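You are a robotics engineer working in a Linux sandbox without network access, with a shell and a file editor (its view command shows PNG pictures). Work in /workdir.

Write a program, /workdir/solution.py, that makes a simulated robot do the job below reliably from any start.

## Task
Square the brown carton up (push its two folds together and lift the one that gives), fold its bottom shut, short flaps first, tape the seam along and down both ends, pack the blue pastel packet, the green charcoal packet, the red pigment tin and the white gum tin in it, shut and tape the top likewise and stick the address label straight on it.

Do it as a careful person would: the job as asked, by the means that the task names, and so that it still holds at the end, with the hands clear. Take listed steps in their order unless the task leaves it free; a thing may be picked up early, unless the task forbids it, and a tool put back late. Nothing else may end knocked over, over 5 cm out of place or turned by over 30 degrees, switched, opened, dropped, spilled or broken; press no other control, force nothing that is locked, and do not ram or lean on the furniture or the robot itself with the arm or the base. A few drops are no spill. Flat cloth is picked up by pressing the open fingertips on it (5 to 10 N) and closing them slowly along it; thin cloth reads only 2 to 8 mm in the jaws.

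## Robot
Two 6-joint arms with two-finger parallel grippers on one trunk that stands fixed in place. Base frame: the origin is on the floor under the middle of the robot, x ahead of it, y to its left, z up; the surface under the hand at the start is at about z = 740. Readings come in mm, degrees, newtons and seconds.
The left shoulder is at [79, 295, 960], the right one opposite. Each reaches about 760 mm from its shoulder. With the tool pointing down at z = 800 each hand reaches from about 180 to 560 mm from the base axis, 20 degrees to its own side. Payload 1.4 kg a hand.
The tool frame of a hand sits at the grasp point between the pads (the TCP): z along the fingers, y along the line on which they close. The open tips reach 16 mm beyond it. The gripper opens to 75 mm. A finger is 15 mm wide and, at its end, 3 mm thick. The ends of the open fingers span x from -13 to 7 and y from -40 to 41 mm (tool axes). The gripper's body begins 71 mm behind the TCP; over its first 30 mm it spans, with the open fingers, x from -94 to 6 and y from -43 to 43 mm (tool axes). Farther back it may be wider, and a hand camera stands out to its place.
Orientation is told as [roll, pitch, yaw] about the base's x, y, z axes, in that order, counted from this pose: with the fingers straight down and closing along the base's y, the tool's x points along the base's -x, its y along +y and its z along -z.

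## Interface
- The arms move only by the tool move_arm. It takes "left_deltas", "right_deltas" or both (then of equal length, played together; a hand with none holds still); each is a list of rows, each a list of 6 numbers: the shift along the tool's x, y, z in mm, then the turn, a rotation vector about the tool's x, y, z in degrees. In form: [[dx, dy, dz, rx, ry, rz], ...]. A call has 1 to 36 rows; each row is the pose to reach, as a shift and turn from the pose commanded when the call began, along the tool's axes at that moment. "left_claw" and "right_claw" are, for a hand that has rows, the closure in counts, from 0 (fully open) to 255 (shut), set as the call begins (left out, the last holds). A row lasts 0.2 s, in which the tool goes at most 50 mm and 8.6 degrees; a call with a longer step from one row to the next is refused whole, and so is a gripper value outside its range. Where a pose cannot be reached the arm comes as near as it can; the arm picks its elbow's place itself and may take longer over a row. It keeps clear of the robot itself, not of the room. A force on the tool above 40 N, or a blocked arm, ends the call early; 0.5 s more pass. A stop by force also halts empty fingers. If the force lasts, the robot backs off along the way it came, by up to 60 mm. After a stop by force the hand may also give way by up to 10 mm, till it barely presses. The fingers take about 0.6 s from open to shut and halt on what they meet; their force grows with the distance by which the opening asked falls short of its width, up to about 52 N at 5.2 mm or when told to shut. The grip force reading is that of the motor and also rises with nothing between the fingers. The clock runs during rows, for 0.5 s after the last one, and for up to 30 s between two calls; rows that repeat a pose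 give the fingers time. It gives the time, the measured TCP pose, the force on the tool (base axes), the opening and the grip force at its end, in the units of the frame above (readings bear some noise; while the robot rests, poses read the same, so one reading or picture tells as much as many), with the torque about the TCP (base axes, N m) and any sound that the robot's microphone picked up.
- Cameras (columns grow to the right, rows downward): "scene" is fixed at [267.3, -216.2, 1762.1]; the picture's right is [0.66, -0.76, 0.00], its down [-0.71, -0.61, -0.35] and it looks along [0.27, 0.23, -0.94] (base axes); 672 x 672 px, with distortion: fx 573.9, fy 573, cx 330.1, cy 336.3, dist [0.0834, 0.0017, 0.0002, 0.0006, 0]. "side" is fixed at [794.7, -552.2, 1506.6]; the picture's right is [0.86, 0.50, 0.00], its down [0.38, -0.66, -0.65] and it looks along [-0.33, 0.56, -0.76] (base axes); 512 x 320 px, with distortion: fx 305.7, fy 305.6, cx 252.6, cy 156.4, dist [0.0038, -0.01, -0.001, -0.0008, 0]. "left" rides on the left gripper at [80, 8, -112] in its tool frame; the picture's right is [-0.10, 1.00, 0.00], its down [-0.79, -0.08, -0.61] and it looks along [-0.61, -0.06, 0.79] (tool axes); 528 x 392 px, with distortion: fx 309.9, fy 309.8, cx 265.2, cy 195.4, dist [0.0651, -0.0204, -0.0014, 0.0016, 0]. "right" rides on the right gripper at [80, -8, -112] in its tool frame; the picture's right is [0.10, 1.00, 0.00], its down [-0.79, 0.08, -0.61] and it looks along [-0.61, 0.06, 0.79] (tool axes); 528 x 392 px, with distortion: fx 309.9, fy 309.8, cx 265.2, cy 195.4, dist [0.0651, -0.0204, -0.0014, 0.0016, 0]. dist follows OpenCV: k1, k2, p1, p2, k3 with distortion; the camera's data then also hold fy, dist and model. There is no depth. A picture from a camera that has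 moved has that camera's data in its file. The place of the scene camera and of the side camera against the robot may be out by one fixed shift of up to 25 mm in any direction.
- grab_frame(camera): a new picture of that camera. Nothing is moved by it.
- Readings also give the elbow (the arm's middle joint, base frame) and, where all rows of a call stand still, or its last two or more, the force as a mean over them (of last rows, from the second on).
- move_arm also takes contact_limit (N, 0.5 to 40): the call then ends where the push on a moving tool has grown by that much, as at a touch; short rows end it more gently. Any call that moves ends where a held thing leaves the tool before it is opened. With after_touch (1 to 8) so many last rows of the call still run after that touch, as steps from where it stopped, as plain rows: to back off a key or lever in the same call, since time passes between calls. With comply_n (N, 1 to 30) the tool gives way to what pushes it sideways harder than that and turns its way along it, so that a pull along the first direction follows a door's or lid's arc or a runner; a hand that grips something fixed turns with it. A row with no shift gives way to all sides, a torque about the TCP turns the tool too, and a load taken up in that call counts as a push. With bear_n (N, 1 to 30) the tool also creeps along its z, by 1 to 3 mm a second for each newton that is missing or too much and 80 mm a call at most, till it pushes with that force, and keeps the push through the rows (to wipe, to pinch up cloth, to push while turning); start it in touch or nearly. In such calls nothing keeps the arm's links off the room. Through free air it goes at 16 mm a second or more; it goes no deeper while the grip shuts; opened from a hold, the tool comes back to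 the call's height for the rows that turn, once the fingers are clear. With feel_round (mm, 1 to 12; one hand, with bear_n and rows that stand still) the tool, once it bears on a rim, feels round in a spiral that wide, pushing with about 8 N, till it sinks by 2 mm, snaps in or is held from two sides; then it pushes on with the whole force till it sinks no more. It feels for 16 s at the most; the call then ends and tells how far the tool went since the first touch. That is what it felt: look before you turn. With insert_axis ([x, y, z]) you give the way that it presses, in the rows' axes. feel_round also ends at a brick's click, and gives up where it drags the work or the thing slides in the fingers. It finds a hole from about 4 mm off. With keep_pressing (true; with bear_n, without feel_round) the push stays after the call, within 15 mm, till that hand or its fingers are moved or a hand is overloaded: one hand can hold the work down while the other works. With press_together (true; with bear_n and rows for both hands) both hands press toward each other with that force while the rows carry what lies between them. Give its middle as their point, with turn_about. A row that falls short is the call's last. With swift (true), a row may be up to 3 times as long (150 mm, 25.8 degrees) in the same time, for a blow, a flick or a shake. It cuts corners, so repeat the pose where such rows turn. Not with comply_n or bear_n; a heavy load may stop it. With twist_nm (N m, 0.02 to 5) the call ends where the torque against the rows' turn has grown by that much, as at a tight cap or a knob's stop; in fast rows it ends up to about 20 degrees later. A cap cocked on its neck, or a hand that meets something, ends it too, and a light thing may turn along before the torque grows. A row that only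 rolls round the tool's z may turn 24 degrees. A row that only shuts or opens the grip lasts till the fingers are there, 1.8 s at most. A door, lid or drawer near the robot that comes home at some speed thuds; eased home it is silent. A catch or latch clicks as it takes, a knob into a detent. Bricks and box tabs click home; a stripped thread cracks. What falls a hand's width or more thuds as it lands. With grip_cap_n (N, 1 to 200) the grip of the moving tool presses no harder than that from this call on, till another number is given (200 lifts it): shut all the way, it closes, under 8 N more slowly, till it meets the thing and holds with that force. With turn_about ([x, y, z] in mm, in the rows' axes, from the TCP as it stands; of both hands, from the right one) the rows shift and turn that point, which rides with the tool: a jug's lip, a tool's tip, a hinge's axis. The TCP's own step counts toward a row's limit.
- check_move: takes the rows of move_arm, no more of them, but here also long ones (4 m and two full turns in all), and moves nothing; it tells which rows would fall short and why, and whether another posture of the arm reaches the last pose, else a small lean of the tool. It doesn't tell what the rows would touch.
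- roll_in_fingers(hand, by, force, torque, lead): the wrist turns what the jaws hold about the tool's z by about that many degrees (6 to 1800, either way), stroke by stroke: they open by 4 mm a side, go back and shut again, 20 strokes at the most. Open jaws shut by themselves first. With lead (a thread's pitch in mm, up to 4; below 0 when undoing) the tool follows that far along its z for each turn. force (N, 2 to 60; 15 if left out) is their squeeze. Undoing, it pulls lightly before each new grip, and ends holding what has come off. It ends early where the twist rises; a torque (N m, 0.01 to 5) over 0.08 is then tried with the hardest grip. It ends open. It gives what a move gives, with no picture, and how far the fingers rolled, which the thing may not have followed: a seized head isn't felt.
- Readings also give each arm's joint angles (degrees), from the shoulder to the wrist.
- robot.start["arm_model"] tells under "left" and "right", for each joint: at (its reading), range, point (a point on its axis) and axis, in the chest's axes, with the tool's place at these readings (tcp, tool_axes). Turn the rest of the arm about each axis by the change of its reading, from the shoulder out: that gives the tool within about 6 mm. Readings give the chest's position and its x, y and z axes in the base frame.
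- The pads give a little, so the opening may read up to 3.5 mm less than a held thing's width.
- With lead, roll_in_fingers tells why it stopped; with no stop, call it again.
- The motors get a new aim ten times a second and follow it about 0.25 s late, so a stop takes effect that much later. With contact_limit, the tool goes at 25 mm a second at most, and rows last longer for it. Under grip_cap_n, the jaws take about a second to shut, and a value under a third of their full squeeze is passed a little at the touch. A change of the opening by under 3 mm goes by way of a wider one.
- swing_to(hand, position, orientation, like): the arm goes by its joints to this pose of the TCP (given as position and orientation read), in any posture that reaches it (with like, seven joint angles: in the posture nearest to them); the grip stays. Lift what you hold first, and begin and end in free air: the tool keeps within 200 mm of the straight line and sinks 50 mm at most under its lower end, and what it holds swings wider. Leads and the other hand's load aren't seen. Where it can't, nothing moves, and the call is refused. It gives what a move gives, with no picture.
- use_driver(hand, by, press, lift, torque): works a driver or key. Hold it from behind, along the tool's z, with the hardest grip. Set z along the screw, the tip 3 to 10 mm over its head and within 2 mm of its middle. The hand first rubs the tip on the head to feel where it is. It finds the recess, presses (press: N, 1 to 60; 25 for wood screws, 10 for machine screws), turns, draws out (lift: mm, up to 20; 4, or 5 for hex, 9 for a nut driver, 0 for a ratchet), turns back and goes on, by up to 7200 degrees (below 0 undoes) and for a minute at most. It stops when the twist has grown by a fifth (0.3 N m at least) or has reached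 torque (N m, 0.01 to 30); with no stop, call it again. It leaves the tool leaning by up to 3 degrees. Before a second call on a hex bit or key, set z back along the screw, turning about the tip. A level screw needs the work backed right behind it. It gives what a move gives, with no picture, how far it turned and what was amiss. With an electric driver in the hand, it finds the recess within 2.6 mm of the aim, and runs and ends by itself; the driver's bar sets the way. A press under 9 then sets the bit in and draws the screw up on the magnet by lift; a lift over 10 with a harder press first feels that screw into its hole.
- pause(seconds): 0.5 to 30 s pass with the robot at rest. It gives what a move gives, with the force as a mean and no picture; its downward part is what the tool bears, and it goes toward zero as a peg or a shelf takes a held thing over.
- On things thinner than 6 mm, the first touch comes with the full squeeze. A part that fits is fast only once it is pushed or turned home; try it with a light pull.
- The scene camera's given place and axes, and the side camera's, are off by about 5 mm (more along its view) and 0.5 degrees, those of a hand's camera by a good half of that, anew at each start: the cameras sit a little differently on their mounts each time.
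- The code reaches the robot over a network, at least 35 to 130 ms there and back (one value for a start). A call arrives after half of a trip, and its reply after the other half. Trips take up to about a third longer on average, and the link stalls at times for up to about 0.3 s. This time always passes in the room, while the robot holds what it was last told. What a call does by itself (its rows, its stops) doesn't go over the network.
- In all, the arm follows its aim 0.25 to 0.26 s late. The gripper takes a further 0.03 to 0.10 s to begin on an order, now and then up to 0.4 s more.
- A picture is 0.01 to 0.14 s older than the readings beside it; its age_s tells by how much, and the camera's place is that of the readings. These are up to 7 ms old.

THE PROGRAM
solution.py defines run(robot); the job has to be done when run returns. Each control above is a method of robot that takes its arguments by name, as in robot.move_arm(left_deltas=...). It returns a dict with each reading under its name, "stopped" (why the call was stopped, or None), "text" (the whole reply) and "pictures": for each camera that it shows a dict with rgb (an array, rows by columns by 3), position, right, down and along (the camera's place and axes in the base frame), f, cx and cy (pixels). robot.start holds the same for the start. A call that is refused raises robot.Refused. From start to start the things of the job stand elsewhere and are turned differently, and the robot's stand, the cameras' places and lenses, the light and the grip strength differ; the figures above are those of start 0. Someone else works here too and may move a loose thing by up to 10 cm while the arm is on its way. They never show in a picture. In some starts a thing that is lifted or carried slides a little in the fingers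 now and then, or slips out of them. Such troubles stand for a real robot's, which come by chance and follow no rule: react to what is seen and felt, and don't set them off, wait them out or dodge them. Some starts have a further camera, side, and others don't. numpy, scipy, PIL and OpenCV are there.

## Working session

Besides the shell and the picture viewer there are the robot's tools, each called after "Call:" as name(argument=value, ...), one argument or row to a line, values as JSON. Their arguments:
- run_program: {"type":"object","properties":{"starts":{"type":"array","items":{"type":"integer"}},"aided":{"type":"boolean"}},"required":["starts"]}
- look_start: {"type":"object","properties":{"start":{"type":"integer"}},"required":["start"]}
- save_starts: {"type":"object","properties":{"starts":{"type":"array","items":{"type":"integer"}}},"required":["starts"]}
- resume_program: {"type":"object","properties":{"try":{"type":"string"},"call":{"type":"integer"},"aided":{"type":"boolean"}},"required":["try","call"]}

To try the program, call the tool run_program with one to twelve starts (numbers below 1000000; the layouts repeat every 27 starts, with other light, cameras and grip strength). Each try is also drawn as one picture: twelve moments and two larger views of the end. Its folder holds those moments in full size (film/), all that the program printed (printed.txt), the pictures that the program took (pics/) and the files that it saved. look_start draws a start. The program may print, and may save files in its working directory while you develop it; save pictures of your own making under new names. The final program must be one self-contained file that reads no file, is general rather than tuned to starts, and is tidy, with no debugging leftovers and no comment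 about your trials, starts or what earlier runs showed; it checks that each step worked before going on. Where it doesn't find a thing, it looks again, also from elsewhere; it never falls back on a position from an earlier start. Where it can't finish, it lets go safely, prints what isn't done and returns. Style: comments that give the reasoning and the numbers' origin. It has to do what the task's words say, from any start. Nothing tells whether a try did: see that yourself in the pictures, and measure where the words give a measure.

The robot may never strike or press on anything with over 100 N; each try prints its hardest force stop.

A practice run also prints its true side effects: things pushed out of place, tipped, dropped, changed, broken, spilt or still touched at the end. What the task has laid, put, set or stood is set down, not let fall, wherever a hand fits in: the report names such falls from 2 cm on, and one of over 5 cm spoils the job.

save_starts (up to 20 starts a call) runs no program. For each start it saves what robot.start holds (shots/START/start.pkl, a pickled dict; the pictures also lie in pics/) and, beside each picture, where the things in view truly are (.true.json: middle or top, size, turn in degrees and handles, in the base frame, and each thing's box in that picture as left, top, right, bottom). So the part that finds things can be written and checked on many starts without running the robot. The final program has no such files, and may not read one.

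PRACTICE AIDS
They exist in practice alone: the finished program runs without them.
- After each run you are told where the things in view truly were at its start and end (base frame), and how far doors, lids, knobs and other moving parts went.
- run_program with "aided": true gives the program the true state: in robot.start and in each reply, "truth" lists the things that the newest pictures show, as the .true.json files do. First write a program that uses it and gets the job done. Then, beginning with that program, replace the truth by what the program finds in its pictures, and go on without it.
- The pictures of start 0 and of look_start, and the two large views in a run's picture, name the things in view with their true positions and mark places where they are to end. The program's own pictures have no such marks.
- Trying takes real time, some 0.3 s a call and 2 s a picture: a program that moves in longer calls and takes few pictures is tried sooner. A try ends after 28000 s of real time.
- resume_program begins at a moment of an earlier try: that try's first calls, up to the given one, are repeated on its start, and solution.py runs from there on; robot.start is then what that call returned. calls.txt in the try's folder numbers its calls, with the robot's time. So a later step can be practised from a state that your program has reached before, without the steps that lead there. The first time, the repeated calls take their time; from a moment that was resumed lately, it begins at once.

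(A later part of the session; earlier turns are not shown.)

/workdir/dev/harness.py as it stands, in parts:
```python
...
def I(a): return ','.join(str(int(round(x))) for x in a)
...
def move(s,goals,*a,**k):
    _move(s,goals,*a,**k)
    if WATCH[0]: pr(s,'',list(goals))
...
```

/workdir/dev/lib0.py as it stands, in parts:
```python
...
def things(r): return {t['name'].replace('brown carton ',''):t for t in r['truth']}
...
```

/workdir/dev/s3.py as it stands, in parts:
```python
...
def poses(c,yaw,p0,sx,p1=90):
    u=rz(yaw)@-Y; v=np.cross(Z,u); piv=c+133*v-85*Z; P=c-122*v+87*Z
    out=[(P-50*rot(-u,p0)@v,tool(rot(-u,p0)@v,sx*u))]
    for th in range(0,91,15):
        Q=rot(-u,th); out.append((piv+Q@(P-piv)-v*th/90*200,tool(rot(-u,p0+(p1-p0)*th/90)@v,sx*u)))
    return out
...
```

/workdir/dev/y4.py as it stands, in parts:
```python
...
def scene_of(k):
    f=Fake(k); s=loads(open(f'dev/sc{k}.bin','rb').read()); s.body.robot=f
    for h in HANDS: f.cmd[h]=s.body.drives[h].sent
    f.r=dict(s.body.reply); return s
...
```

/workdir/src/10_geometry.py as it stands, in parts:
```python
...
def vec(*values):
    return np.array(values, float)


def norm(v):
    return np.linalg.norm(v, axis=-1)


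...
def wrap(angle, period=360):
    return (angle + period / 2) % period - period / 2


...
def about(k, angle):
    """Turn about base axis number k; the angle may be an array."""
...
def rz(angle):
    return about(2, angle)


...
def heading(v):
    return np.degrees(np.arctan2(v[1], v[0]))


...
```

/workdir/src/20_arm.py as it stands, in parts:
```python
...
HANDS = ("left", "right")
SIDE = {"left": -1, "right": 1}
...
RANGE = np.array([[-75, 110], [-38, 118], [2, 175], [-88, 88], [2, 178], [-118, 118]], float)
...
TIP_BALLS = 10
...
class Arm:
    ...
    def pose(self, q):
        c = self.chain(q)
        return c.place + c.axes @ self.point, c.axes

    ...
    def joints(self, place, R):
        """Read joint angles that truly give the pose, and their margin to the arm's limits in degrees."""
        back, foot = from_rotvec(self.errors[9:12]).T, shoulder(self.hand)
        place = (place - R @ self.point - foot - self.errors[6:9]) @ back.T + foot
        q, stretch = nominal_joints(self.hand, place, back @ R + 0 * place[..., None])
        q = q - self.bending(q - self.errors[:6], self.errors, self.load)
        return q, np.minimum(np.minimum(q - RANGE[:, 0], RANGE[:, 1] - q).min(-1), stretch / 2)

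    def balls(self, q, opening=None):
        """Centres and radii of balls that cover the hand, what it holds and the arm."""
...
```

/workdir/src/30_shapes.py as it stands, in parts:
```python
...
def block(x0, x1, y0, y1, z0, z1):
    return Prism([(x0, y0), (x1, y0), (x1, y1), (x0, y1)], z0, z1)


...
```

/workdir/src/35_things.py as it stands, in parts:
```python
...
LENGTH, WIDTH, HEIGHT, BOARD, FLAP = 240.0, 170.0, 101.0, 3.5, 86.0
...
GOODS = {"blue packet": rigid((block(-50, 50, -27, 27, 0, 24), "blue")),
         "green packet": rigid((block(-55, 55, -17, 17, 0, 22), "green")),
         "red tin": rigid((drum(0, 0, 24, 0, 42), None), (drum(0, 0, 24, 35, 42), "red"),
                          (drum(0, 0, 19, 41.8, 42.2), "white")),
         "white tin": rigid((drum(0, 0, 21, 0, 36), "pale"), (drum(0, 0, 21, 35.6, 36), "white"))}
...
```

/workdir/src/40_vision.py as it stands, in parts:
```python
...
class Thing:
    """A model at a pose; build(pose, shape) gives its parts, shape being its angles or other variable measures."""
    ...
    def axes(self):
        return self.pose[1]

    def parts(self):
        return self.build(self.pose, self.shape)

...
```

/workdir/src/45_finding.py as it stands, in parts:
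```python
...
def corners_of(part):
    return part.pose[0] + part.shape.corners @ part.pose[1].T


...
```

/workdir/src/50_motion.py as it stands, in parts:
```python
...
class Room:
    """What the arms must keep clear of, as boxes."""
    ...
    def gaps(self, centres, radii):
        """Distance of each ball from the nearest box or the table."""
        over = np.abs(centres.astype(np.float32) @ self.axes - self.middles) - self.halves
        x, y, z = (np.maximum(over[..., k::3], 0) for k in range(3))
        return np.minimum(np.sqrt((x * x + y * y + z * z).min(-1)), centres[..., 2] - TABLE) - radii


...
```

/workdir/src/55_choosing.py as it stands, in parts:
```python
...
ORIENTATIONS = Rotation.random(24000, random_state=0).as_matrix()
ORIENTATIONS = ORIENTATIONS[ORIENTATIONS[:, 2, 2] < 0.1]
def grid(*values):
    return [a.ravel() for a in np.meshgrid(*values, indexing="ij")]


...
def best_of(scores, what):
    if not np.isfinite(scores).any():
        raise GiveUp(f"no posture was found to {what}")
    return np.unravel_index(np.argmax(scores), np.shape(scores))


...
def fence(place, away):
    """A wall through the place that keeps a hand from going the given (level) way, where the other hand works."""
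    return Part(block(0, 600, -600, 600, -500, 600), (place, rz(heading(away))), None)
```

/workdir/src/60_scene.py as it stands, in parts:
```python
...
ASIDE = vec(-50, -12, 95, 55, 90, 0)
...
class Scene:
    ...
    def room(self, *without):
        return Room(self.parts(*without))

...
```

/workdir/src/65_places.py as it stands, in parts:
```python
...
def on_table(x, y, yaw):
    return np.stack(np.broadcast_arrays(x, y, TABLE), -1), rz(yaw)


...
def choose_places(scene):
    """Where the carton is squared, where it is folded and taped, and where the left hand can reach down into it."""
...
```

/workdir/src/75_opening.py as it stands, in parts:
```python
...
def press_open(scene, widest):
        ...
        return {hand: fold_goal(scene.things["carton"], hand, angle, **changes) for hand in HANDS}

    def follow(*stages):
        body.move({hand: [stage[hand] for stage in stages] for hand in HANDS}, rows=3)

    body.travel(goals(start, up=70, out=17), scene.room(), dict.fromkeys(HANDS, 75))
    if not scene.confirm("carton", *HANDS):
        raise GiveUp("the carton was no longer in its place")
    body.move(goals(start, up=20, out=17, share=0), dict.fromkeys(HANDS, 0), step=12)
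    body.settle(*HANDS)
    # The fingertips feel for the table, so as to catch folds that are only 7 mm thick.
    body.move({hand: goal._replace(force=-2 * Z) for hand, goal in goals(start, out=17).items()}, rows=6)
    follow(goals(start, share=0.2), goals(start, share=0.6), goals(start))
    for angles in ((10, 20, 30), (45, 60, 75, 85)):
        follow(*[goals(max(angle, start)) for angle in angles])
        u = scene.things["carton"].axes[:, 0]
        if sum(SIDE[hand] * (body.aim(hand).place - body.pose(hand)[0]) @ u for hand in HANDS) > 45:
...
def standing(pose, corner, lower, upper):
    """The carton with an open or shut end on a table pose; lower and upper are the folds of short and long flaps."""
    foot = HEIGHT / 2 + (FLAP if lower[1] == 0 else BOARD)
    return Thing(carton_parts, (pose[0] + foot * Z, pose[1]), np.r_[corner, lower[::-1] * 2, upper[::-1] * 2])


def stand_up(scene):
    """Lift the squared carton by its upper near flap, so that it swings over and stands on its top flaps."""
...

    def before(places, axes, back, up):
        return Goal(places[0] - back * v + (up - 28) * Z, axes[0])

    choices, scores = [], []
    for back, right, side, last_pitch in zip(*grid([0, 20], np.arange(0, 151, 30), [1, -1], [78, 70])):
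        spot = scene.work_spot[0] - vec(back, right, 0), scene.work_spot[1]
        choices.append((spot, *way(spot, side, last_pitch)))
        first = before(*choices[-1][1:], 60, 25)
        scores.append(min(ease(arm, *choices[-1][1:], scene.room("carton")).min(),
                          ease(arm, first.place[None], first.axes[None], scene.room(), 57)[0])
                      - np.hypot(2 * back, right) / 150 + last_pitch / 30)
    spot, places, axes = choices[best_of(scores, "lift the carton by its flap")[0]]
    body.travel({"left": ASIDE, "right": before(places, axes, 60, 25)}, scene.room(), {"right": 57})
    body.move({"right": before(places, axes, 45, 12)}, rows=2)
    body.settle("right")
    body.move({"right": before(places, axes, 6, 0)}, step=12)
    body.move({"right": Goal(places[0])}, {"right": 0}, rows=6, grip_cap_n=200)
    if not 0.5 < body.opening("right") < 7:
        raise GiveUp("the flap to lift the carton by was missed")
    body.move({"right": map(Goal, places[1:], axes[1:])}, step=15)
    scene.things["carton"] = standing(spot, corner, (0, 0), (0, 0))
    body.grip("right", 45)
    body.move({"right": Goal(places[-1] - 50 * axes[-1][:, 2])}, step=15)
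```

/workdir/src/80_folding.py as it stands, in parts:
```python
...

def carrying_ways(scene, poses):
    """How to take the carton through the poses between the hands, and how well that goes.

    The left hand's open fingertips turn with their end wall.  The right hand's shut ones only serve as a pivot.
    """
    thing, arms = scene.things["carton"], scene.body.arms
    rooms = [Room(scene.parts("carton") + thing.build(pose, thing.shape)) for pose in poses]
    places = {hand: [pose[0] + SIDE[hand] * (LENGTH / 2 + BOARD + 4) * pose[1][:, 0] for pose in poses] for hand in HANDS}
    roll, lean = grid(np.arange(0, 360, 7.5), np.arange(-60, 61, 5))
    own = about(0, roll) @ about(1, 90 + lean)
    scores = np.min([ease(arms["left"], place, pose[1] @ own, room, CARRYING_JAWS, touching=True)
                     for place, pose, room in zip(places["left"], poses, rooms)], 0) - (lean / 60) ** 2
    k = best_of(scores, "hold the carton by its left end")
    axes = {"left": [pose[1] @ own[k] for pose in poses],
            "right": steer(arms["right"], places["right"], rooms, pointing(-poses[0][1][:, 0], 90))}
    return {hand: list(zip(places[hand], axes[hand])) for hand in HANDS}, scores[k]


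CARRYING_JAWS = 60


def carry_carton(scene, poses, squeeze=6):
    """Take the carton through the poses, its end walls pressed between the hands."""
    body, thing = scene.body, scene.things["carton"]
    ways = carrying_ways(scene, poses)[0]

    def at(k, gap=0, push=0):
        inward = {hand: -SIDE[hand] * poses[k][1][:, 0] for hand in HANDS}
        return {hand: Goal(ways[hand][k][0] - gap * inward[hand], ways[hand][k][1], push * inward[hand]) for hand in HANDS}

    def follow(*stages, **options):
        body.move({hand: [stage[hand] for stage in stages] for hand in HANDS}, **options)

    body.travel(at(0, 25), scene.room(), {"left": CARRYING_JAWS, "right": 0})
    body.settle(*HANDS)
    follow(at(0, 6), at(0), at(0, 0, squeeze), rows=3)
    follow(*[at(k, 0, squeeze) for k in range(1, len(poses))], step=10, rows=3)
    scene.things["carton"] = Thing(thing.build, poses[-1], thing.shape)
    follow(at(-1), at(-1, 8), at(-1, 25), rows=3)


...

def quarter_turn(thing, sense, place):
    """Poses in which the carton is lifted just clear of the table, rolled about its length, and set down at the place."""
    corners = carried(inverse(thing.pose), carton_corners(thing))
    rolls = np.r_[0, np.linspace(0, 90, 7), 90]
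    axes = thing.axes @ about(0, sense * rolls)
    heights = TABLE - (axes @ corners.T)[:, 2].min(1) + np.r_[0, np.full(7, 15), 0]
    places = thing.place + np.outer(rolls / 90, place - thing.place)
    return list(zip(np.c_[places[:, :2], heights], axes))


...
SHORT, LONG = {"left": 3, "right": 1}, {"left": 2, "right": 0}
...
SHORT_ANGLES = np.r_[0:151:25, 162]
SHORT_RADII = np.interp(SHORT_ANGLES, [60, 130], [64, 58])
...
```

```bash
cd /workdir && cat src/40_vision.py src/45_finding.py; cat dev/e18.py
```

```text
# ---------------------------------------------------------------- pictures

def finger_hulls(opening):
    """Convex pieces that cover the hand as its camera sees it (tool axes)."""
    # Distance from the tip, least x and thickness of a finger, read off the pictures.
    cuts = ((0, -6, 2), (26, -32, 7), (64, -75, 25), (90, -94, 27))
    hulls = []
    for s in (-1, 1):
        rings = [[(x, s * (opening / 2 + y), 16 - t) for x in (low, 7) for y in (0, thick)] for t, low, thick in cuts]
        hulls += [vec(*a, *b) for a, b in zip(rings, rings[1:])]
    return hulls + [block(-94, 6, -50, 50, -85, -61).corners]


class View:
    """One picture of a hand camera, with the posture in which it was taken."""

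    def __init__(self, picture, arm, q, opening, in_the_way=()):
        self.hand, self.q, self.load = arm.hand, q, arm.load
        self.rgb = np.asarray(picture["rgb"])
        self.focal = vec(picture["f"], picture.get("fy", picture["f"]))
        self.centre = vec(picture["cx"], picture["cy"])
        self.dist = np.asarray(picture.get("dist", np.zeros(5)), float)
        self.size = vec(*self.rgb.shape[1::-1])
        hand_mask = np.zeros(self.rgb.shape[:2], np.uint8)
        for hull in finger_hulls(opening):
            cv2.fillConvexPoly(hand_mask, cv2.convexHull(self.project(MOUNT[arm.hand], hull)[0].astype(np.int32)), 1)
        hidden = cv2.dilate(hand_mask, np.ones((11, 11), np.uint8))
        for centres, radii in in_the_way:
            for pixel, depth, radius in zip(*self.project(arm.camera(q), centres), radii):
                if depth > radius + 5 and np.abs(pixel - self.centre).max() < 480:
                    cv2.circle(hidden, tuple(pixel.astype(int).tolist()), int(self.focal[0] * (radius + 5) / depth), 1, -1)
        self.free = hidden == 0
        # The fingers are neutral grey, which gives the camera's colour cast.
        own = self.rgb[cv2.erode(hand_mask, np.ones((25, 25), np.uint8)) > 0].mean(0)
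        self.image = cv2.GaussianBlur((self.rgb * own.mean() / own).astype(np.float32), (0, 0), 0.8)
        self.image = np.dstack([self.image, table_brightness(self.image, self.free)])

    def project(self, camera, points):
        """Pixels and depths of points."""
        p = (points - camera[0]) @ camera[1]
        depth = p[..., 2]
        x, y = (np.clip(p[..., k] / np.maximum(depth, 1), -1.6, 1.6) for k in (0, 1))
        k1, k2, p1, p2, k3 = self.dist
        r2 = np.minimum(x * x + y * y, 1.5)
        gain = 1 + r2 * (k1 + r2 * (k2 + r2 * k3))
        bent = (x * gain + 2 * p1 * x * y + p2 * (r2 + 2 * x * x), y * gain + 2 * p2 * x * y + p1 * (r2 + 2 * y * y))
        return np.stack(bent, -1) * self.focal + self.centre, depth

    def shows(self, pixels, depth):
        inside = (depth > 30) & (pixels > 3).all(-1) & (pixels < self.size - 4).all(-1)
        i = np.clip(pixels, 0, self.size - 1).astype(int)
        return inside & self.free[i[..., 1], i[..., 0]]

    def sample(self, image, pixels):
        p = pixels.astype(np.float32)
        return cv2.remap(image, p[..., 0], p[..., 1], cv2.INTER_LINEAR, borderMode=cv2.BORDER_REPLICATE)


def ramp(value, zero, one):
    return np.clip((value - zero) / (one - zero), 0, 1)


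# Brightness, red against blue, and green against both.  Of the logarithms, shade changes only the first.
OPPONENT = vec([1 / 3, 1 / 3, 1 / 3], [1, 0, -1], [-0.5, 1, -0.5]).T


def tones(rgb):
    return np.moveaxis(np.log(rgb + 10) @ OPPONENT, -1, 0)


def table_brightness(image, free):
    """How bright the grey table is, or would be, at each pixel; sunlight falls on parts of it."""
    light, warm, green = tones(image[::4, ::4])
    greyness = free[::4, ::4] / (0.005 + (warm + 0.04) ** 2 + green ** 2) + 1e-3
    level = np.median(light[greyness >= np.percentile(greyness, 92)])
    for _ in range(4):
        weight = greyness / (1 + ((light - level) / 0.2) ** 2) ** 2
        level = cv2.GaussianBlur(weight * light, (0, 0), 11) / cv2.GaussianBlur(weight, (0, 0), 11)
    return cv2.resize(level, image.shape[1::-1]).astype(np.float32)


def likeness(colour, pixels):
    """How well pixels (red, green, blue, the table's brightness) suit a colour, from 0 to 1."""
    light, warm, green = tones(pixels[..., :3])
    light = light - pixels[..., 3]
    neutral = ramp(np.abs(warm - 0.05), 0.4, 0.3) * ramp(np.abs(green), 0.16, 0.1)
    return {"brown": ramp(warm, 0.15, 0.35) * ramp(green, -0.25, -0.12),
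            "orange": ramp(warm, 0.55, 0.75),
            "red": ramp(warm, 0.3, 0.55) * ramp(green, -0.08, -0.2),
            "green": ramp(green, 0.05, 0.14) * ramp(warm, 0.25, 0.1),
            "blue": ramp(warm, -0.15, -0.35),
            "grey": ramp(np.abs(warm + 0.02), 0.2, 0.1) * ramp(np.abs(light), 0.5, 0.2),
            "pale": ramp(light, -0.7, -0.35) * neutral,
            "black": ramp(light, -0.3, -0.6) * neutral,
            "white": ramp(light, 0.03, 0.3) * neutral}[colour]


# ---------------------------------------------------------------- fitting a model to the edges in pictures

def edge_points(view, camera, parts, spacing):
    """Points on those edges of the parts that the view should show: part, own place, outward step."""
    found = []
    for k, (shape, pose, _) in enumerate(parts):
        eye = (camera[0] - pose[0]) @ pose[1]
        facing = shape.normals @ eye > shape.offsets
        a, b = shape.corners[shape.edges[:, 0]], shape.corners[shape.edges[:, 1]]
        outline = facing[shape.edges[:, 2]] != facing[shape.edges[:, 3]]
        count = norm(np.cross(unit(a - eye), unit(b - eye))) * view.focal[0] / spacing
        for i in np.flatnonzero(outline & (count > 0.3) & (norm(b - a) > 4)):
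            n = int(min(count[i], 40)) + 1
            own = a[i] + np.outer((np.arange(n) + 0.5) / n, b[i] - a[i])
            out = unit(np.cross(b[i] - a[i], a[i] - eye))
            out *= np.sign(out @ (a[i] - shape.middle))
            found.append(np.c_[np.full(n, k), own, np.tile(out, (n, 1)), np.tile(unit(b[i] - a[i]), (n, 1))])
    found = np.vstack(found or [np.zeros((0, 10))])
    index, own, out, along = found[:, 0].astype(int), found[:, 1:4], found[:, 4:7], found[:, 7:]
    keep = view.shows(*view.project(camera, placed(parts, index, own)))
    # Left out too: edges that are hidden, and those where a part of the same colour carries on flush.
    beside = placed(parts, index, own + 1.5 * out)
    colours = np.array([part.colour for part in parts])[index, None]
    for shape, pose, colour in parts:
        behind = beside + np.where(colours == colour, 3, -3) * unit(beside - camera[0])
        keep &= ~shape.hides((camera[0] - pose[0]) @ pose[1], (behind - pose[0]) @ pose[1])
    return index[keep], own[keep], out[keep], along[keep]


def placed(parts, index, own):
    places, axes = (np.array([part.pose[k] for part in parts]) for k in (0, 1))
    return places[index] + apply(axes[index], own)


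def edge_candidates(view, pixels, normals, colours, reach):
    """Offsets along the normals and strengths (0 to 1) of the five best edges near each pixel."""
    steps = np.arange(-reach - 4, reach + 5.0)
    line = pixels[:, None] + steps[:, None] * normals[:, None]
    tangents = normals[:, None, ::-1] * vec(1, -1)
    samples = np.mean([view.sample(view.image, line + t * tangents) for t in (-3, -1, 1, 3)], 0)
    rgb = samples[..., :3]
    slope = norm((rgb[:, 4:-2] - rgb[:, 2:-4]) @ OPPONENT * vec(1, 1.5, 2))
    here, before, after = slope[:, 1:-1], slope[:, :-2], slope[:, 2:]
    # A step of a tenth of the brightness counts as half an edge; of white things, which glare, half as much.
    faint = np.where(colours == "white", 0.05, 0.1)[:, None] * (rgb[:, 4:-4].mean(-1) + 15)
    strength = (here >= before) * (here > after) * here ** 2 / (here ** 2 + faint ** 2)
    strength *= view.shows(line[:, 4:-4], np.inf)
    for colour in set(colours):
        strength[colours == colour] *= 0.25 + 0.75 * likeness(colour, samples[colours == colour, 1:-7])
    offsets = steps[4:-4] + 0.5 * (before - after) / np.minimum(before - 2 * here + after, -1e-6)
    best = np.argsort(-strength * np.exp(-(steps[4:-4] / reach) ** 2 / 2), 1)[:, :5]
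    return np.take_along_axis(offsets, best, 1).clip(-reach, reach), np.take_along_axis(strength, best, 1)


def best_match(J, offsets, strengths, mean, cov, tries):
    """The change of the unknowns that lays most points on edges.

    Robust least squares with a shrinking tolerance, begun from many draws of the prior.
    """
    information = np.linalg.inv(cov)
    draws = np.random.default_rng(0).standard_normal((tries, len(mean))) @ np.linalg.cholesky(cov).T
    change = np.vstack([0 * mean, mean + draws[1:]])
    spread = np.sqrt(np.median(((J @ cov) * J).sum(1))) if tries > 1 else 3
    products = (J[:, :, None] * J[:, None, :]).reshape(len(J), -1)
    for tolerance in np.geomspace(max(spread / 2, 2), 1.0, 9):
        miss = offsets - (change @ J.T)[..., None]
        votes = strengths / (1 + (miss / (2 * tolerance)) ** 2) ** 2
        pick = votes.argmax(-1)[..., None]
        vote, miss = np.take_along_axis(votes, pick, -1)[..., 0], np.take_along_axis(miss, pick, -1)[..., 0]
        weight = vote / tolerance ** 2
        H = (weight @ products).reshape(len(change), len(mean), -1)
        g = (weight * miss) @ J + apply(H, change)
        change = np.linalg.solve(H + information, (g + information @ mean)[..., None])[..., 0]
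    k = np.argmax(vote.sum(1) - 0.5 * (((change - mean) @ information) * (change - mean)).sum(1))
    return change[k], H[k], g[k], vote[k]


Match = namedtuple("Match", "camera x H g share points")


def match_view(view, model, camera, x, cov):
    """Fit camera pose and model to one picture, given their joint covariance.

    H and g hold what the picture says: a change d from the fitted values costs d H d - 2 g d.
    """
    prior_camera, prior_x, match = camera, x, None
    for tries in (60, 12, 1):
        parts = model(x)
        index, own, out, along = edge_points(view, camera, parts, 7)
        if len(index) < 10:
            return None
        points = placed(parts, index, own)
        pixels = view.project(camera, points)[0]
        tangents = unit(view.project(camera, placed(parts, index, own + 0.1 * along))[0] - pixels)
        normals = tangents[:, ::-1] * vec(1, -1)
        normals *= np.sign(((view.project(camera, placed(parts, index, own + out))[0] - pixels) * normals).sum(1))[:, None]
        moved = [view.project(stepped(camera, step), points)[0] for step in 0.01 * np.eye(6)]
        moved += [view.project(camera, placed(model(x + step), index, own))[0] for step in 0.01 * np.eye(len(x))]
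        J = ((np.array(moved) - pixels) * normals).sum(-1).T / 0.01
        spread = np.sqrt(np.percentile(((J @ cov) * J).sum(1), 80))
        reach = int({60: np.clip(2.5 * spread, 8, 90), 12: np.clip(spread / 2, 6, 16), 1: 5}[tries])
        colours = np.array([part.colour for part in parts])[index]
        mean = np.r_[pose_step(camera, prior_camera), prior_x - x]
        offsets, strengths = edge_candidates(view, pixels, normals, colours, reach)
        change, H, g, vote = best_match(J, offsets, strengths, mean, cov, tries if tries == 60 else 1)
        camera, x = stepped(camera, change[:6]), x + change[6:]
        match = Match(camera, x, H, g - H @ change, vote.mean(), (pixels + (J @ change)[:, None] * normals, vote))
    return match


class Thing:
    """A model at a pose; build(pose, shape) gives its parts, shape being its angles or other variable measures."""

    def __init__(self, build, pose, shape=()):
        self.build, self.pose, self.shape = build, pose, np.array(shape, float)
        self.share = 0.0        # how much of its outline was found on edges when it was fitted
        self.spread = None      # how uncertain the fit left shift, turn and shape

    @property
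    def place(self):
        return self.pose[0]

    @property
    def axes(self):
        return self.pose[1]

    def parts(self):
        return self.build(self.pose, self.shape)

    def changed(self, change):
        return Thing(self.build, (self.place + change[:3], from_rotvec(change[3:6]) @ self.axes), self.shape + change[6:])


# What the arm's error model leaves unexplained at the camera.
JITTER = vec(1, 1, 1, 0.2, 0.2, 0.2)


class Eyes:
    """Fits things to pictures, and with them the errors of both arms."""

    def __init__(self, arms):
        self.arms = arms
        self.cov = np.diag(np.tile(ERROR_SPREAD, 2) ** 2)

    def camera(self, view):
        return self.arms[view.hand].camera(view.q, load=view.load)

    def fit(self, thing, views, spread, learn=False, least=0.4):
        """The thing as the views show it.  spread: how far its shift, turn and shape may be off (0: known)."""
        spread = np.asarray(spread, float)
        free = np.eye(len(spread))[spread > 0]
        n, m = len(ERRORS), len(free)
        prior = np.r_[self.arms["left"].errors, self.arms["right"].errors, np.zeros(m)]
        information = block_diag(np.linalg.inv(self.cov), np.diag(spread[spread > 0] ** -2))
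        jitter = np.diag(np.r_[JITTER, np.zeros(m)] ** 2)

        def model(x):
            return [part for part in thing.changed(x @ free).parts() if part.colour]

        def expected(view, z):
            own = n * HANDS.index(view.hand)
            trials = z[own:own + n] + 0.01 * np.eye(n + 1, n, -1)
            places, axes = self.arms[view.hand].camera(view.q, trials, view.load)
            T = np.zeros((6 + m, len(z)))
            T[:6, own:own + n] = pose_step((places[0], axes[0]), (places[1:], axes[1:])).T / 0.01
            T[6:, 2 * n:] = np.eye(m)
            return (places[0], axes[0]), T

        def solve(matches, z):
            H, g = information.copy(), information @ (prior - z)
            for k, match in matches.items():
                camera, T = expected(views[k], z)
                miss = np.r_[pose_step(match.camera, camera), z[2 * n:] - match.x]
                soften = np.linalg.inv(np.eye(6 + m) + match.H @ jitter)
                H += T.T @ soften @ match.H @ T
                g += T.T @ soften @ (match.g - match.H @ miss)
            cov = np.linalg.inv(H)
            return z + cov @ g, cov

        # Each view is matched with the help of those before it, then again with the help of all the others.
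        # Any of the first few may lead, in case the leading one locks on to something else.
        best = None
        for lead in range(min(3, len(views))):
            matches, z, tried = {}, prior, {}
            for k in [*np.roll(range(len(views)), -lead)] * min(2, len(views)):
                matches.pop(k, None)
                z, cov = solve(matches, z)
                camera, T = expected(views[k], z)
                match = tried[k] = match_view(views[k], model, camera, z[2 * n:], T @ cov @ T.T + jitter)
                if match and match.share > least:
                    matches[k] = match
                    z = solve(matches, z)[0]
            votes = [match.points[1] for match in tried.values() if match]
            share = np.concatenate(votes).mean() if matches else 0.0
            if best is None or share > best[0]:
                best = share, solve(matches, z), tried
            if len(matches) == len(votes) and share > least + 0.2:
                break
        share, (z, cov), tried = best
        found = thing.changed(z[2 * n:] @ free)
        found.share, found.spread, found.matches = share, np.sqrt(np.diag(cov)[2 * n:]) @ free, tried
        if learn and share > least + 0.15:
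            self.arms["left"].errors, self.arms["right"].errors, self.cov = z[:n], z[n:2 * n], cov[:2 * n, :2 * n]
        return found


# ---------------------------------------------------------------- finding things on the table

# The table as a plan of square cells; rows run along x, columns along y.
CELL = 4.0
PLAN = np.stack(np.meshgrid(np.arange(110, 950, CELL), np.arange(-760, 600, CELL), [0.0], indexing="ij"), -1)[:, :, 0]


def corners_of(part):
    return part.pose[0] + part.shape.corners @ part.pose[1].T


def colour_plan(eyes, views, colour, height, known=()):
    """How far the views agree, from 0 to 1, that each cell has the colour; known parts are looked past."""
    total, count = 0, 0.5
    for view in views:
        camera = eyes.camera(view)
        covered = np.zeros(view.free.shape, np.float32)
        for part in known:
            corners, depths = view.project(camera, corners_of(part))
            if depths.min() > 20:
                cv2.fillConvexPoly(covered, cv2.convexHull(corners.astype(np.int32)), 1)
        pixels, depth = view.project(camera, PLAN + height * Z)
        seen = view.shows(pixels, depth) & (view.sample(covered, pixels) == 0)
        total = total + seen * likeness(colour, view.sample(view.image, pixels))
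        count = count + seen
    return (total / count).astype(np.float32)


def table_edges(eyes, views):
    """x of the table's front edge and y of its left one: where the plan turns grey along most of a line."""
    grey = colour_plan(eyes, views, "grey", TABLE)
    xs, ys = PLAN[:, 0, 0], PLAN[0, :, 1]
    step = np.r_[-np.linspace(0.2, 1, 8), np.linspace(1, 0.2, 8)]
    front = xs[np.correlate(grey[xs < 500][:, np.abs(ys + 100) < 500].mean(1), step).argmax() + 8] - CELL / 2
    near = (xs > front + 20) & (xs < 540)
    return front, ys[ys > 350][np.correlate(grey[near][:, ys > 350].mean(0), step).argmin() + 8] - CELL / 2


def candidates(eyes, views, thing, yaws, edges, known):
    """Poses at which the thing's footprint has its colours and the band round it has not, the best first."""
    scores = np.zeros((len(yaws), *PLAN.shape[:2]), np.float32)
    for colour in sorted({part.colour for part in thing.parts()} - {None, "pale"}):
        pieces = [corners_of(part) - thing.place for part in thing.parts() if part.colour == colour]
        corners = np.vstack(pieces)
        # A white thing shows best by its lit top, the others by their sides.
        height = corners[:, 2].max() if colour == "white" else corners[:, 2].mean()
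        plan = colour_plan(eyes, views, colour, thing.place[2] + height, known)
        # The floor tells nothing: it is as brown as a carton that juts out over it.
        plan[(PLAN[..., 0] < edges[0]) | (PLAN[..., 1] > edges[1])] = 0.5 * (colour == "brown")
        half = int(norm(corners).max() / CELL) + 6
        for score, yaw in zip(scores, yaws):
            inside = np.zeros((2 * half + 1,) * 2, np.float32)
            for piece in pieces:
                cells = (piece @ rz(yaw).T)[:, 1::-1] / CELL + half
                cv2.fillConvexPoly(inside, cv2.convexHull((16 * cells).astype(np.int32)), 1, shift=4)
            band = cv2.dilate(inside, np.ones((9, 9))) - inside
            score += cv2.filter2D(plan, -1, inside / inside.sum() - band / band.sum(), borderType=cv2.BORDER_REPLICATE)
    for _ in range(3):
        k, i, j = np.unravel_index(scores.argmax(), scores.shape)
        yield Thing(thing.build, (PLAN[i, j] + thing.place[2] * Z, rz(yaws[k]) @ thing.axes), thing.shape), scores.max()
        scores[:, norm(PLAN - PLAN[i, j]) < 40] = -1
def main(b):
    c,u=frame(b); f=np.cross(Z,u); h='left'
    d=rz(-55)@u; R=tool(-cs(55)[0]*Z+cs(55)[1]*d,rz(30)@-d); P=c+15*u+55*f+52*Z
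    p,R0=b.aim(h); GP=(gun_pts()-PG)@RG
    L=b.path(h,[(p+20*Z-20*u,R0),(p+45*Z-55*u+40*f,R0),(c-100*u+140*f+100*Z,R),(P+45*f+45*Z,R),(P+20*Z,R)])
    print([round(clearance(b.kin,{'left':q,'right':b.q('right')},(0,0),GP)) for q,_ in L])
    b.play({h:L},{h:255}); b.play({h:b.path(h,[(P,R,-12*Z)],n=4)}); pr(b,'held'); b.pic('left'); b.pic('side')
    cu=(c,u)
    gungo(b,-75,65,20,[0,0,-5],'top4',n=6,cu=cu)
    gungo(b,-105,65,45,[0,0,-4],'top5',n=6,cu=cu)
    gungo(b,-140,68,60,[0,0,0],'off',n=6,cu=cu)
    gungo(b,-143,35,70,[0,0,0],'down1',cu=cu)
    gungo(b,-136,35,70,[0,0,0],'touch',cu=cu)
    for F,dz in((1,30),(2,25),(3,20),(4,15),(5,10),(5,0)): gungo(b,-136,dz,70,[F,0,0],'F%d'%F)
    for phi in(62,55,48,42,36,30):
        gungo(b,-136,0,phi,[2,0,0],'phi%d'%phi)
        if b.r.get('heard')=='snap': break
    gungo(b,-170,0,50,[0,0,0],'away'); b.pic('side')
    b.go(h,P+30*Z+30*f); b.go(h,c-100*u+160*f+100*Z,claw=0)
    b.go('right',c-180*u+100*Z,gun(u,10)); b.go('right',np.array([420,-330,990.]),gun(rz(-30)@u,0))
    view(b,'left',c-300*u+130*Z+60*f,c-120*u+20*Z)
```

```bash
cd /workdir && cat > dev/y7.py <<'E'
__name__='x'
exec(open('/workdir/dev/y4.py').read())
_ease=ease
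def why(arm,places,axes,room,opening=0,touching=False):
    q,m=arm.joints(places,axes); c,r=arm.balls(q,opening)
    wanted=np.minimum(1+.06*norm(c-arm.pose(q)[0][:,None]),12); sp=(room.gaps(c,r)-wanted)[:,touching*TIP_BALLS:]
    lim=np.c_[np.minimum(q-RANGE[:,0],RANGE[:,1]-q),m].argmin(1)
    return ' '.join('m%d(j%d)/g%d(b%d)'%x for x in zip(m,lim+1,sp.min(1),sp.argmin(1)+touching*TIP_BALLS))
def ease(arm,places,axes,room,opening=0,touching=False):
    if DBG[0]: print(why(arm,places,axes,room,opening,touching)); DBG[0]-=1
    return _ease(arm,places,axes,room,opening,touching)
DBG=[0]
if 'y7' in sys.argv[0]:
  for k in(23,):
    s=scene_of(k); choose_places(s); print(k,s.work_spot[0],s.packing_spot[0])
    for n in GOODS: del s.things[n]
    s.things['carton']=Thing(lying_carton_parts,(s.squaring_spot[0]+vec(10,-85,0),rz(-85)),[89]+[0]*8)
    DBG[0]=24
    try: stand_up(s)
    except GiveUp as e: print(e)
E
python dev/y7.py; grep -n "stand(" dev/e*.py | head; grep -n "fold_short(" dev/e*.py | head -5
```

```text
23 [400. -70. 740.] [346. -12. 740.]
m18(j2)/g28(b56) m23(j2)/g92(b56) m24(j2)/g137(b47) m32(j2)/g135(b47) m22(j4)/g123(b47) m6(j4)/g104(b47) m0(j4)/g90(b47) m2(j4)/g83(b47) m7(j4)/g76(b47) m9(j4)/g63(b47)
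m9(j2)/g-22(b56)
m18(j2)/g28(b56) m23(j2)/g92(b56) m24(j2)/g137(b47) m32(j2)/g135(b47) m22(j4)/g123(b47) m14(j4)/g112(b47) m15(j4)/g107(b47) m17(j6)/g101(b47) m15(j6)/g96(b47) m16(j6)/g82(b47)
m9(j2)/g-22(b56)
m0(j2)/g64(b56) m12(j2)/g126(b47) m20(j2)/g134(b47) m32(j2)/g137(b47) m21(j4)/g130(b47) m3(j4)/g117(b47) m-6(j4)/g106(b47) m-4(j4)/g96(b47) m1(j4)/g86(b47) m0(j4)/g78(b47)
m-21(j2)/g21(b46)
m0(j2)/g64(b56) m12(j2)/g126(b47) m20(j2)/g134(b47) m32(j2)/g137(b47) m21(j4)/g130(b47) m11(j4)/g121(b47) m11(j4)/g115(b47) m13(j4)/g107(b47) m18(j4)/g99(b47) m21(j4)/g89(b47)
m-21(j2)/g21(b46)
m18(j2)/g28(b56) m23(j2)/g92(b56) m23(j2)/g137(b47) m31(j2)/g136(b47) m22(j4)/g125(b47) m7(j4)/g109(b47) m0(j4)/g97(b47) m4(j4)/g92(b47) m9(j4)/g88(b47) m12(j4)/g75(b47)
m9(j2)/g-22(b56)
m18(j2)/g28(b56) m23(j2)/g92(b56) m23(j2)/g137(b47) m31(j2)/g136(b47) m22(j4)/g125(b47) m14(j4)/g116(b47) m15(j4)/g113(b47) m13(j6)/g109(b47) m12(j6)/g106(b47) m13(j6)/g93(b47)
m9(j2)/g-22(b56)
m0(j2)/g64(b56) m12(j2)/g126(b47) m19(j2)/g134(b47) m31(j2)/g137(b47) m21(j4)/g132(b47) m3(j4)/g121(b47) m-5(j4)/g112(b47) m-2(j4)/g104(b47) m3(j4)/g95(b47) m5(j4)/g87(b47)
m-21(j2)/g21(b46)
m0(j2)/g64(b56) m12(j2)/g126(b47) m19(j2)/g134(b47) m31(j2)/g137(b47) m21(j4)/g132(b47) m11(j4)/g125(b47) m11(j4)/g120(b47) m14(j4)/g114(b47) m18(j4)/g107(b47) m22(j4)/g98(b47)
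m-21(j2)/g21(b46)
m18(j2)/g28(b56) m23(j2)/g92(b56) m23(j2)/g137(b47) m30(j2)/g137(b47) m22(j4)/g127(b47) m7(j4)/g113(b47) m1(j4)/g104(b47) m5(j4)/g101(b47) m9(j6)/g99(b47) m10(j6)/g87(b47)
m9(j2)/g-22(b56)
m18(j2)/g28(b56) m23(j2)/g92(b56) m23(j2)/g137(b47) m30(j2)/g137(b47) m22(j4)/g127(b47) m14(j4)/g120(b47) m13(j6)/g118(b47) m10(j6)/g116(b47) m8(j6)/g115(b47) m10(j6)/g103(b47)
m9(j2)/g-22(b56)
m0(j2)/g64(b56) m12(j2)/g126(b47) m19(j2)/g134(b47) m31(j2)/g137(b47) m21(j4)/g133(b47) m3(j4)/g125(b47) m-4(j4)/g117(b47) m0(j4)/g111(b47) m5(j4)/g104(b47) m7(j4)/g96(b47)
m-21(j2)/g21(b46)
m0(j2)/g64(b56) m12(j2)/g126(b47) m19(j2)/g134(b47) m31(j2)/g137(b47) m21(j4)/g133(b47) m11(j4)/g128(b47) m11(j4)/g124(b47) m14(j4)/g119(b47) m18(j4)/g114(b47) m23(j4)/g106(b47)
m-21(j2)/g21(b46)
no posture was found to lift the carton by its flap
dev/e7.py:6:    stand(b,c,unit(u),(390,-110),rz(15)@-Y); b.pic('side')
dev/e8.py:7:    c,u=frame(b); fold_short(b,c,u)
```

```bash
cd /workdir && python - <<'E'
import re
p='src/55_choosing.py'; s=open(p).read()
s=s.replace("block(0, 600, -600, 600, -500, 600)","block(0, 200, -150, 150, -500, 600)")
open(p,'w').write(s)
p='src/75_opening.py'; s=open(p).read()
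s=s.replace("first = before(*choices[-1][1:], 60, 25)","first = before(*choices[-1][1:], 38, 10)")
s=s.replace("""before(places, axes, 60, 25)}, scene.room(), {"right": 57})
    body.move({"right": before(places, axes, 45, 12)}, rows=2)
""","""before(places, axes, 38, 10)}, scene.room(), {"right": 57})
""")
open(p,'w').write(s)
p='src/80_folding.py'; s=open(p).read()
a=s.index("def carrying_ways"); b=s.index("def carry_carton")
s=s[:a]+'''def carrying_ways(scene, poses):
    """Places and orientations of the shut fingertips that go through the poses with the end walls, and their ease."""
    thing, ways, scores = scene.things["carton"], {}, []
    rooms = [Room(scene.parts("carton") + thing.build(pose, thing.shape)) for pose in poses]
    # The axis through the fingertips passes through the carton's centre of gravity, so that it does not swing.
    volumes = [(part.shape.half.prod(), corners_of(part).mean(0)) for part in thing.parts()]
    level = (np.average([middle for _, middle in volumes], 0, [volume for volume, _ in volumes]) - thing.place) @ thing.axes
    for hand in HANDS:
        own = poses[0][1].T @ ORIENTATIONS
        lean = np.degrees(np.arccos(-SIDE[hand] * own[:, 0, 2]))
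        own, score = own[lean < 65], -(lean[lean < 65] / 50) ** 2
        places = [pose[0] + pose[1] @ vec(SIDE[hand] * (LENGTH / 2 + BOARD + 4), *level[1:]) for pose in poses]
        worst = np.zeros(len(own))
        for place, pose, room in zip(places, poses, rooms):
            able = np.isfinite(worst)
            worst[able] = np.minimum(worst[able], ease(scene.body.arms[hand], place, pose[1] @ own[able], room, touching=True))
        k = best_of(score + worst, f"press on the carton's {hand} end")
        ways[hand] = [(place, pose[1] @ own[k]) for place, pose in zip(places, poses)]
        scores.append((score + worst)[k])
    return ways, min(scores)


'''+s[b:]
s=s.replace('{"left": CARRYING_JAWS, "right": 0}','dict.fromkeys(HANDS, 0)')
s=s.replace('''def quarter_turn(thing, sense, place):
    """Poses in which the carton is lifted just clear of the table, rolled about its length, and set down at the place."""''','''def quarter_turn(thing, sense, spot):
    """Poses in which the carton is lifted just clear of the table, rolled about its length, and set down at the spot."""''')
s=s.replace("axes = thing.axes @ about(0, sense * rolls)","axes = rz(rolls / 90 * wrap(heading(spot[1][:, 0]) - heading(thing.axes[:, 0]))) @ thing.axes @ about(0, sense * rolls)")
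s=s.replace("np.outer(rolls / 90, place - thing.place)","np.outer(rolls / 90, spot[0] - thing.place)")
open(p,'w').write(s)
E
cat > dev/y6.py <<'E'
__name__='x'
exec(open('/workdir/dev/y4.py').read())
def ws(hand,way,R0=np.eye(3)):
    a=s.body.arms[hand]; print('  ',hand,' '.join('(%s m%d)'%(I(100*R0.T@w[1][:,2]),a.joints(w[0],w[1])[1]) for w in way),'q6',I([a.joints(w[0],w[1])[0][5] for w in way]))
def T(f,*a):
    try: return f(*a)
    except GiveUp as e: print('  !!',e)
for k in(23,5):
    s=scene_of(k); choose_places(s); print(k,s.work_spot[0],s.packing_spot[0])
    for n in GOODS: del s.things[n]
    R0=s.work_spot[1]
    s.things['carton']=Thing(lying_carton_parts,(s.squaring_spot[0]+vec(10,-85,0),rz(-85)),[89]+[0]*8)
    for h in HANDS: s.body.drives[h].aim=s.body.drives[h].sent=s.body.robot.cmd[h]=ASIDE
    s.body.opening=lambda h:3
    T(stand_up,s); print(' stood at',s.things['carton'].place)
    for lower in((0,0),(90,90)):
        s.things['carton']=standing(s.work_spot,90,lower,(0,0)); print(' short',lower)
        for h,w in (T(folding_ways,s,SHORT,SHORT_ANGLES,SHORT_RADII) or {}).items(): ws(h,w,R0)
E
time python dev/y6.py
cat > dev/y8.py <<'E'
__name__='x'
exec(open('/workdir/dev/y4.py').read())
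s=scene_of(23)
for n in GOODS: del s.things[n]
def sc(P):
    try: return '%.1f'%carrying_ways(s,P[::2])[1]
    except GiveUp as e: return str(e)[-9:-4].strip()[-1].replace('t','x')+'  '
for x,y,h in zip(*grid([350,400,450],[-60,0,60],[-60,-75,-90])):
    r=[]
    for sense in(1,-1):
        spot=on_table(x,y,h); s.things['carton']=standing(spot,90,(0,0),(90,90))
        for i in range(2):
            P=quarter_turn(s.things['carton'],sense,spot); r.append(sc(P)); s.things['carton'].pose=P[-1]
    print(x,y,h,*r,end=' | ' if h>-90 else '\n')
E
time python dev/y8.py
```

```text
23 [400. -70. 740.] [346. -12. 740.]
  !! no posture was found to lift the carton by its flap
 stood at [ 450. -157.  740.]
 short (0, 0)
  !! no posture was found to bring the right fingertips to [ 468. -123.  877.]
 short (90, 90)
  !! no posture was found to bring the right fingertips to [ 468. -123.  794.]
5 [488. -70. 740.] [450. 132. 740.]
  !! no posture was found to lift the carton by its flap
 stood at [ 456. -157.  740.]
 short (0, 0)
  !! no posture was found to bring the right fingertips to [ 536. -107.  920.]
 short (90, 90)
  !! no posture was found to bring the right fingertips to [ 536. -107.  837.]
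350 -60 -60 -1.7 x   -1.6 x   | 350 -60 -75 -0.7 -0.9 -0.5 -1.4 | 350 -60 -90 -0.3 -0.3 -0.2 -0.3
350 0 -60 -1.1 x   -1.4 x   | 350 0 -75 -0.4 -0.6 -0.4 -1.0 | 350 0 -90 -0.1 -0.2 -0.1 -0.2
350 60 -60 -1.0 x   -1.2 x   | 350 60 -75 -0.1 -0.5 -0.1 -0.3 | 350 60 -90 -0.2 -0.3 -0.2 -0.2
400 -60 -60 x   x   -1.6 -1.7 | 400 -60 -75 -0.9 -1.0 -0.6 -0.7 | 400 -60 -90 -0.2 -0.3 -0.2 -0.3
400 0 -60 -2.1 x   -1.2 -1.8 | 400 0 -75 -0.6 -0.5 -0.4 -0.4 | 400 0 -90 -0.1 -0.1 -0.1 -0.2
400 60 -60 -1.7 x   -1.2 -2.0 | 400 60 -75 -0.2 -0.3 -0.2 -0.3 | 400 60 -90 -0.2 -0.2 -0.2 -0.3
450 -60 -60 x   x   -2.3 x   | 450 -60 -75 -1.7 -1.6 -1.0 -1.1 | 450 -60 -90 -0.2 -0.3 -0.2 -0.3
450 0 -60 x   x   -2.0 x   | 450 0 -75 -0.9 -1.2 -0.4 -0.7 | 450 0 -90 -0.1 -0.1 -0.1 -0.3
450 60 -60 x   x   -1.9 x   | 450 60 -75 -0.4 -1.2 -0.2 -0.5 | 450 60 -90 -0.3 -0.3 -0.2 -0.3
real	0m8.631s
user	0m7.566s
sys	0m1.231s

real	0m20.942s
user	0m19.749s
sys	0m1.356s
```

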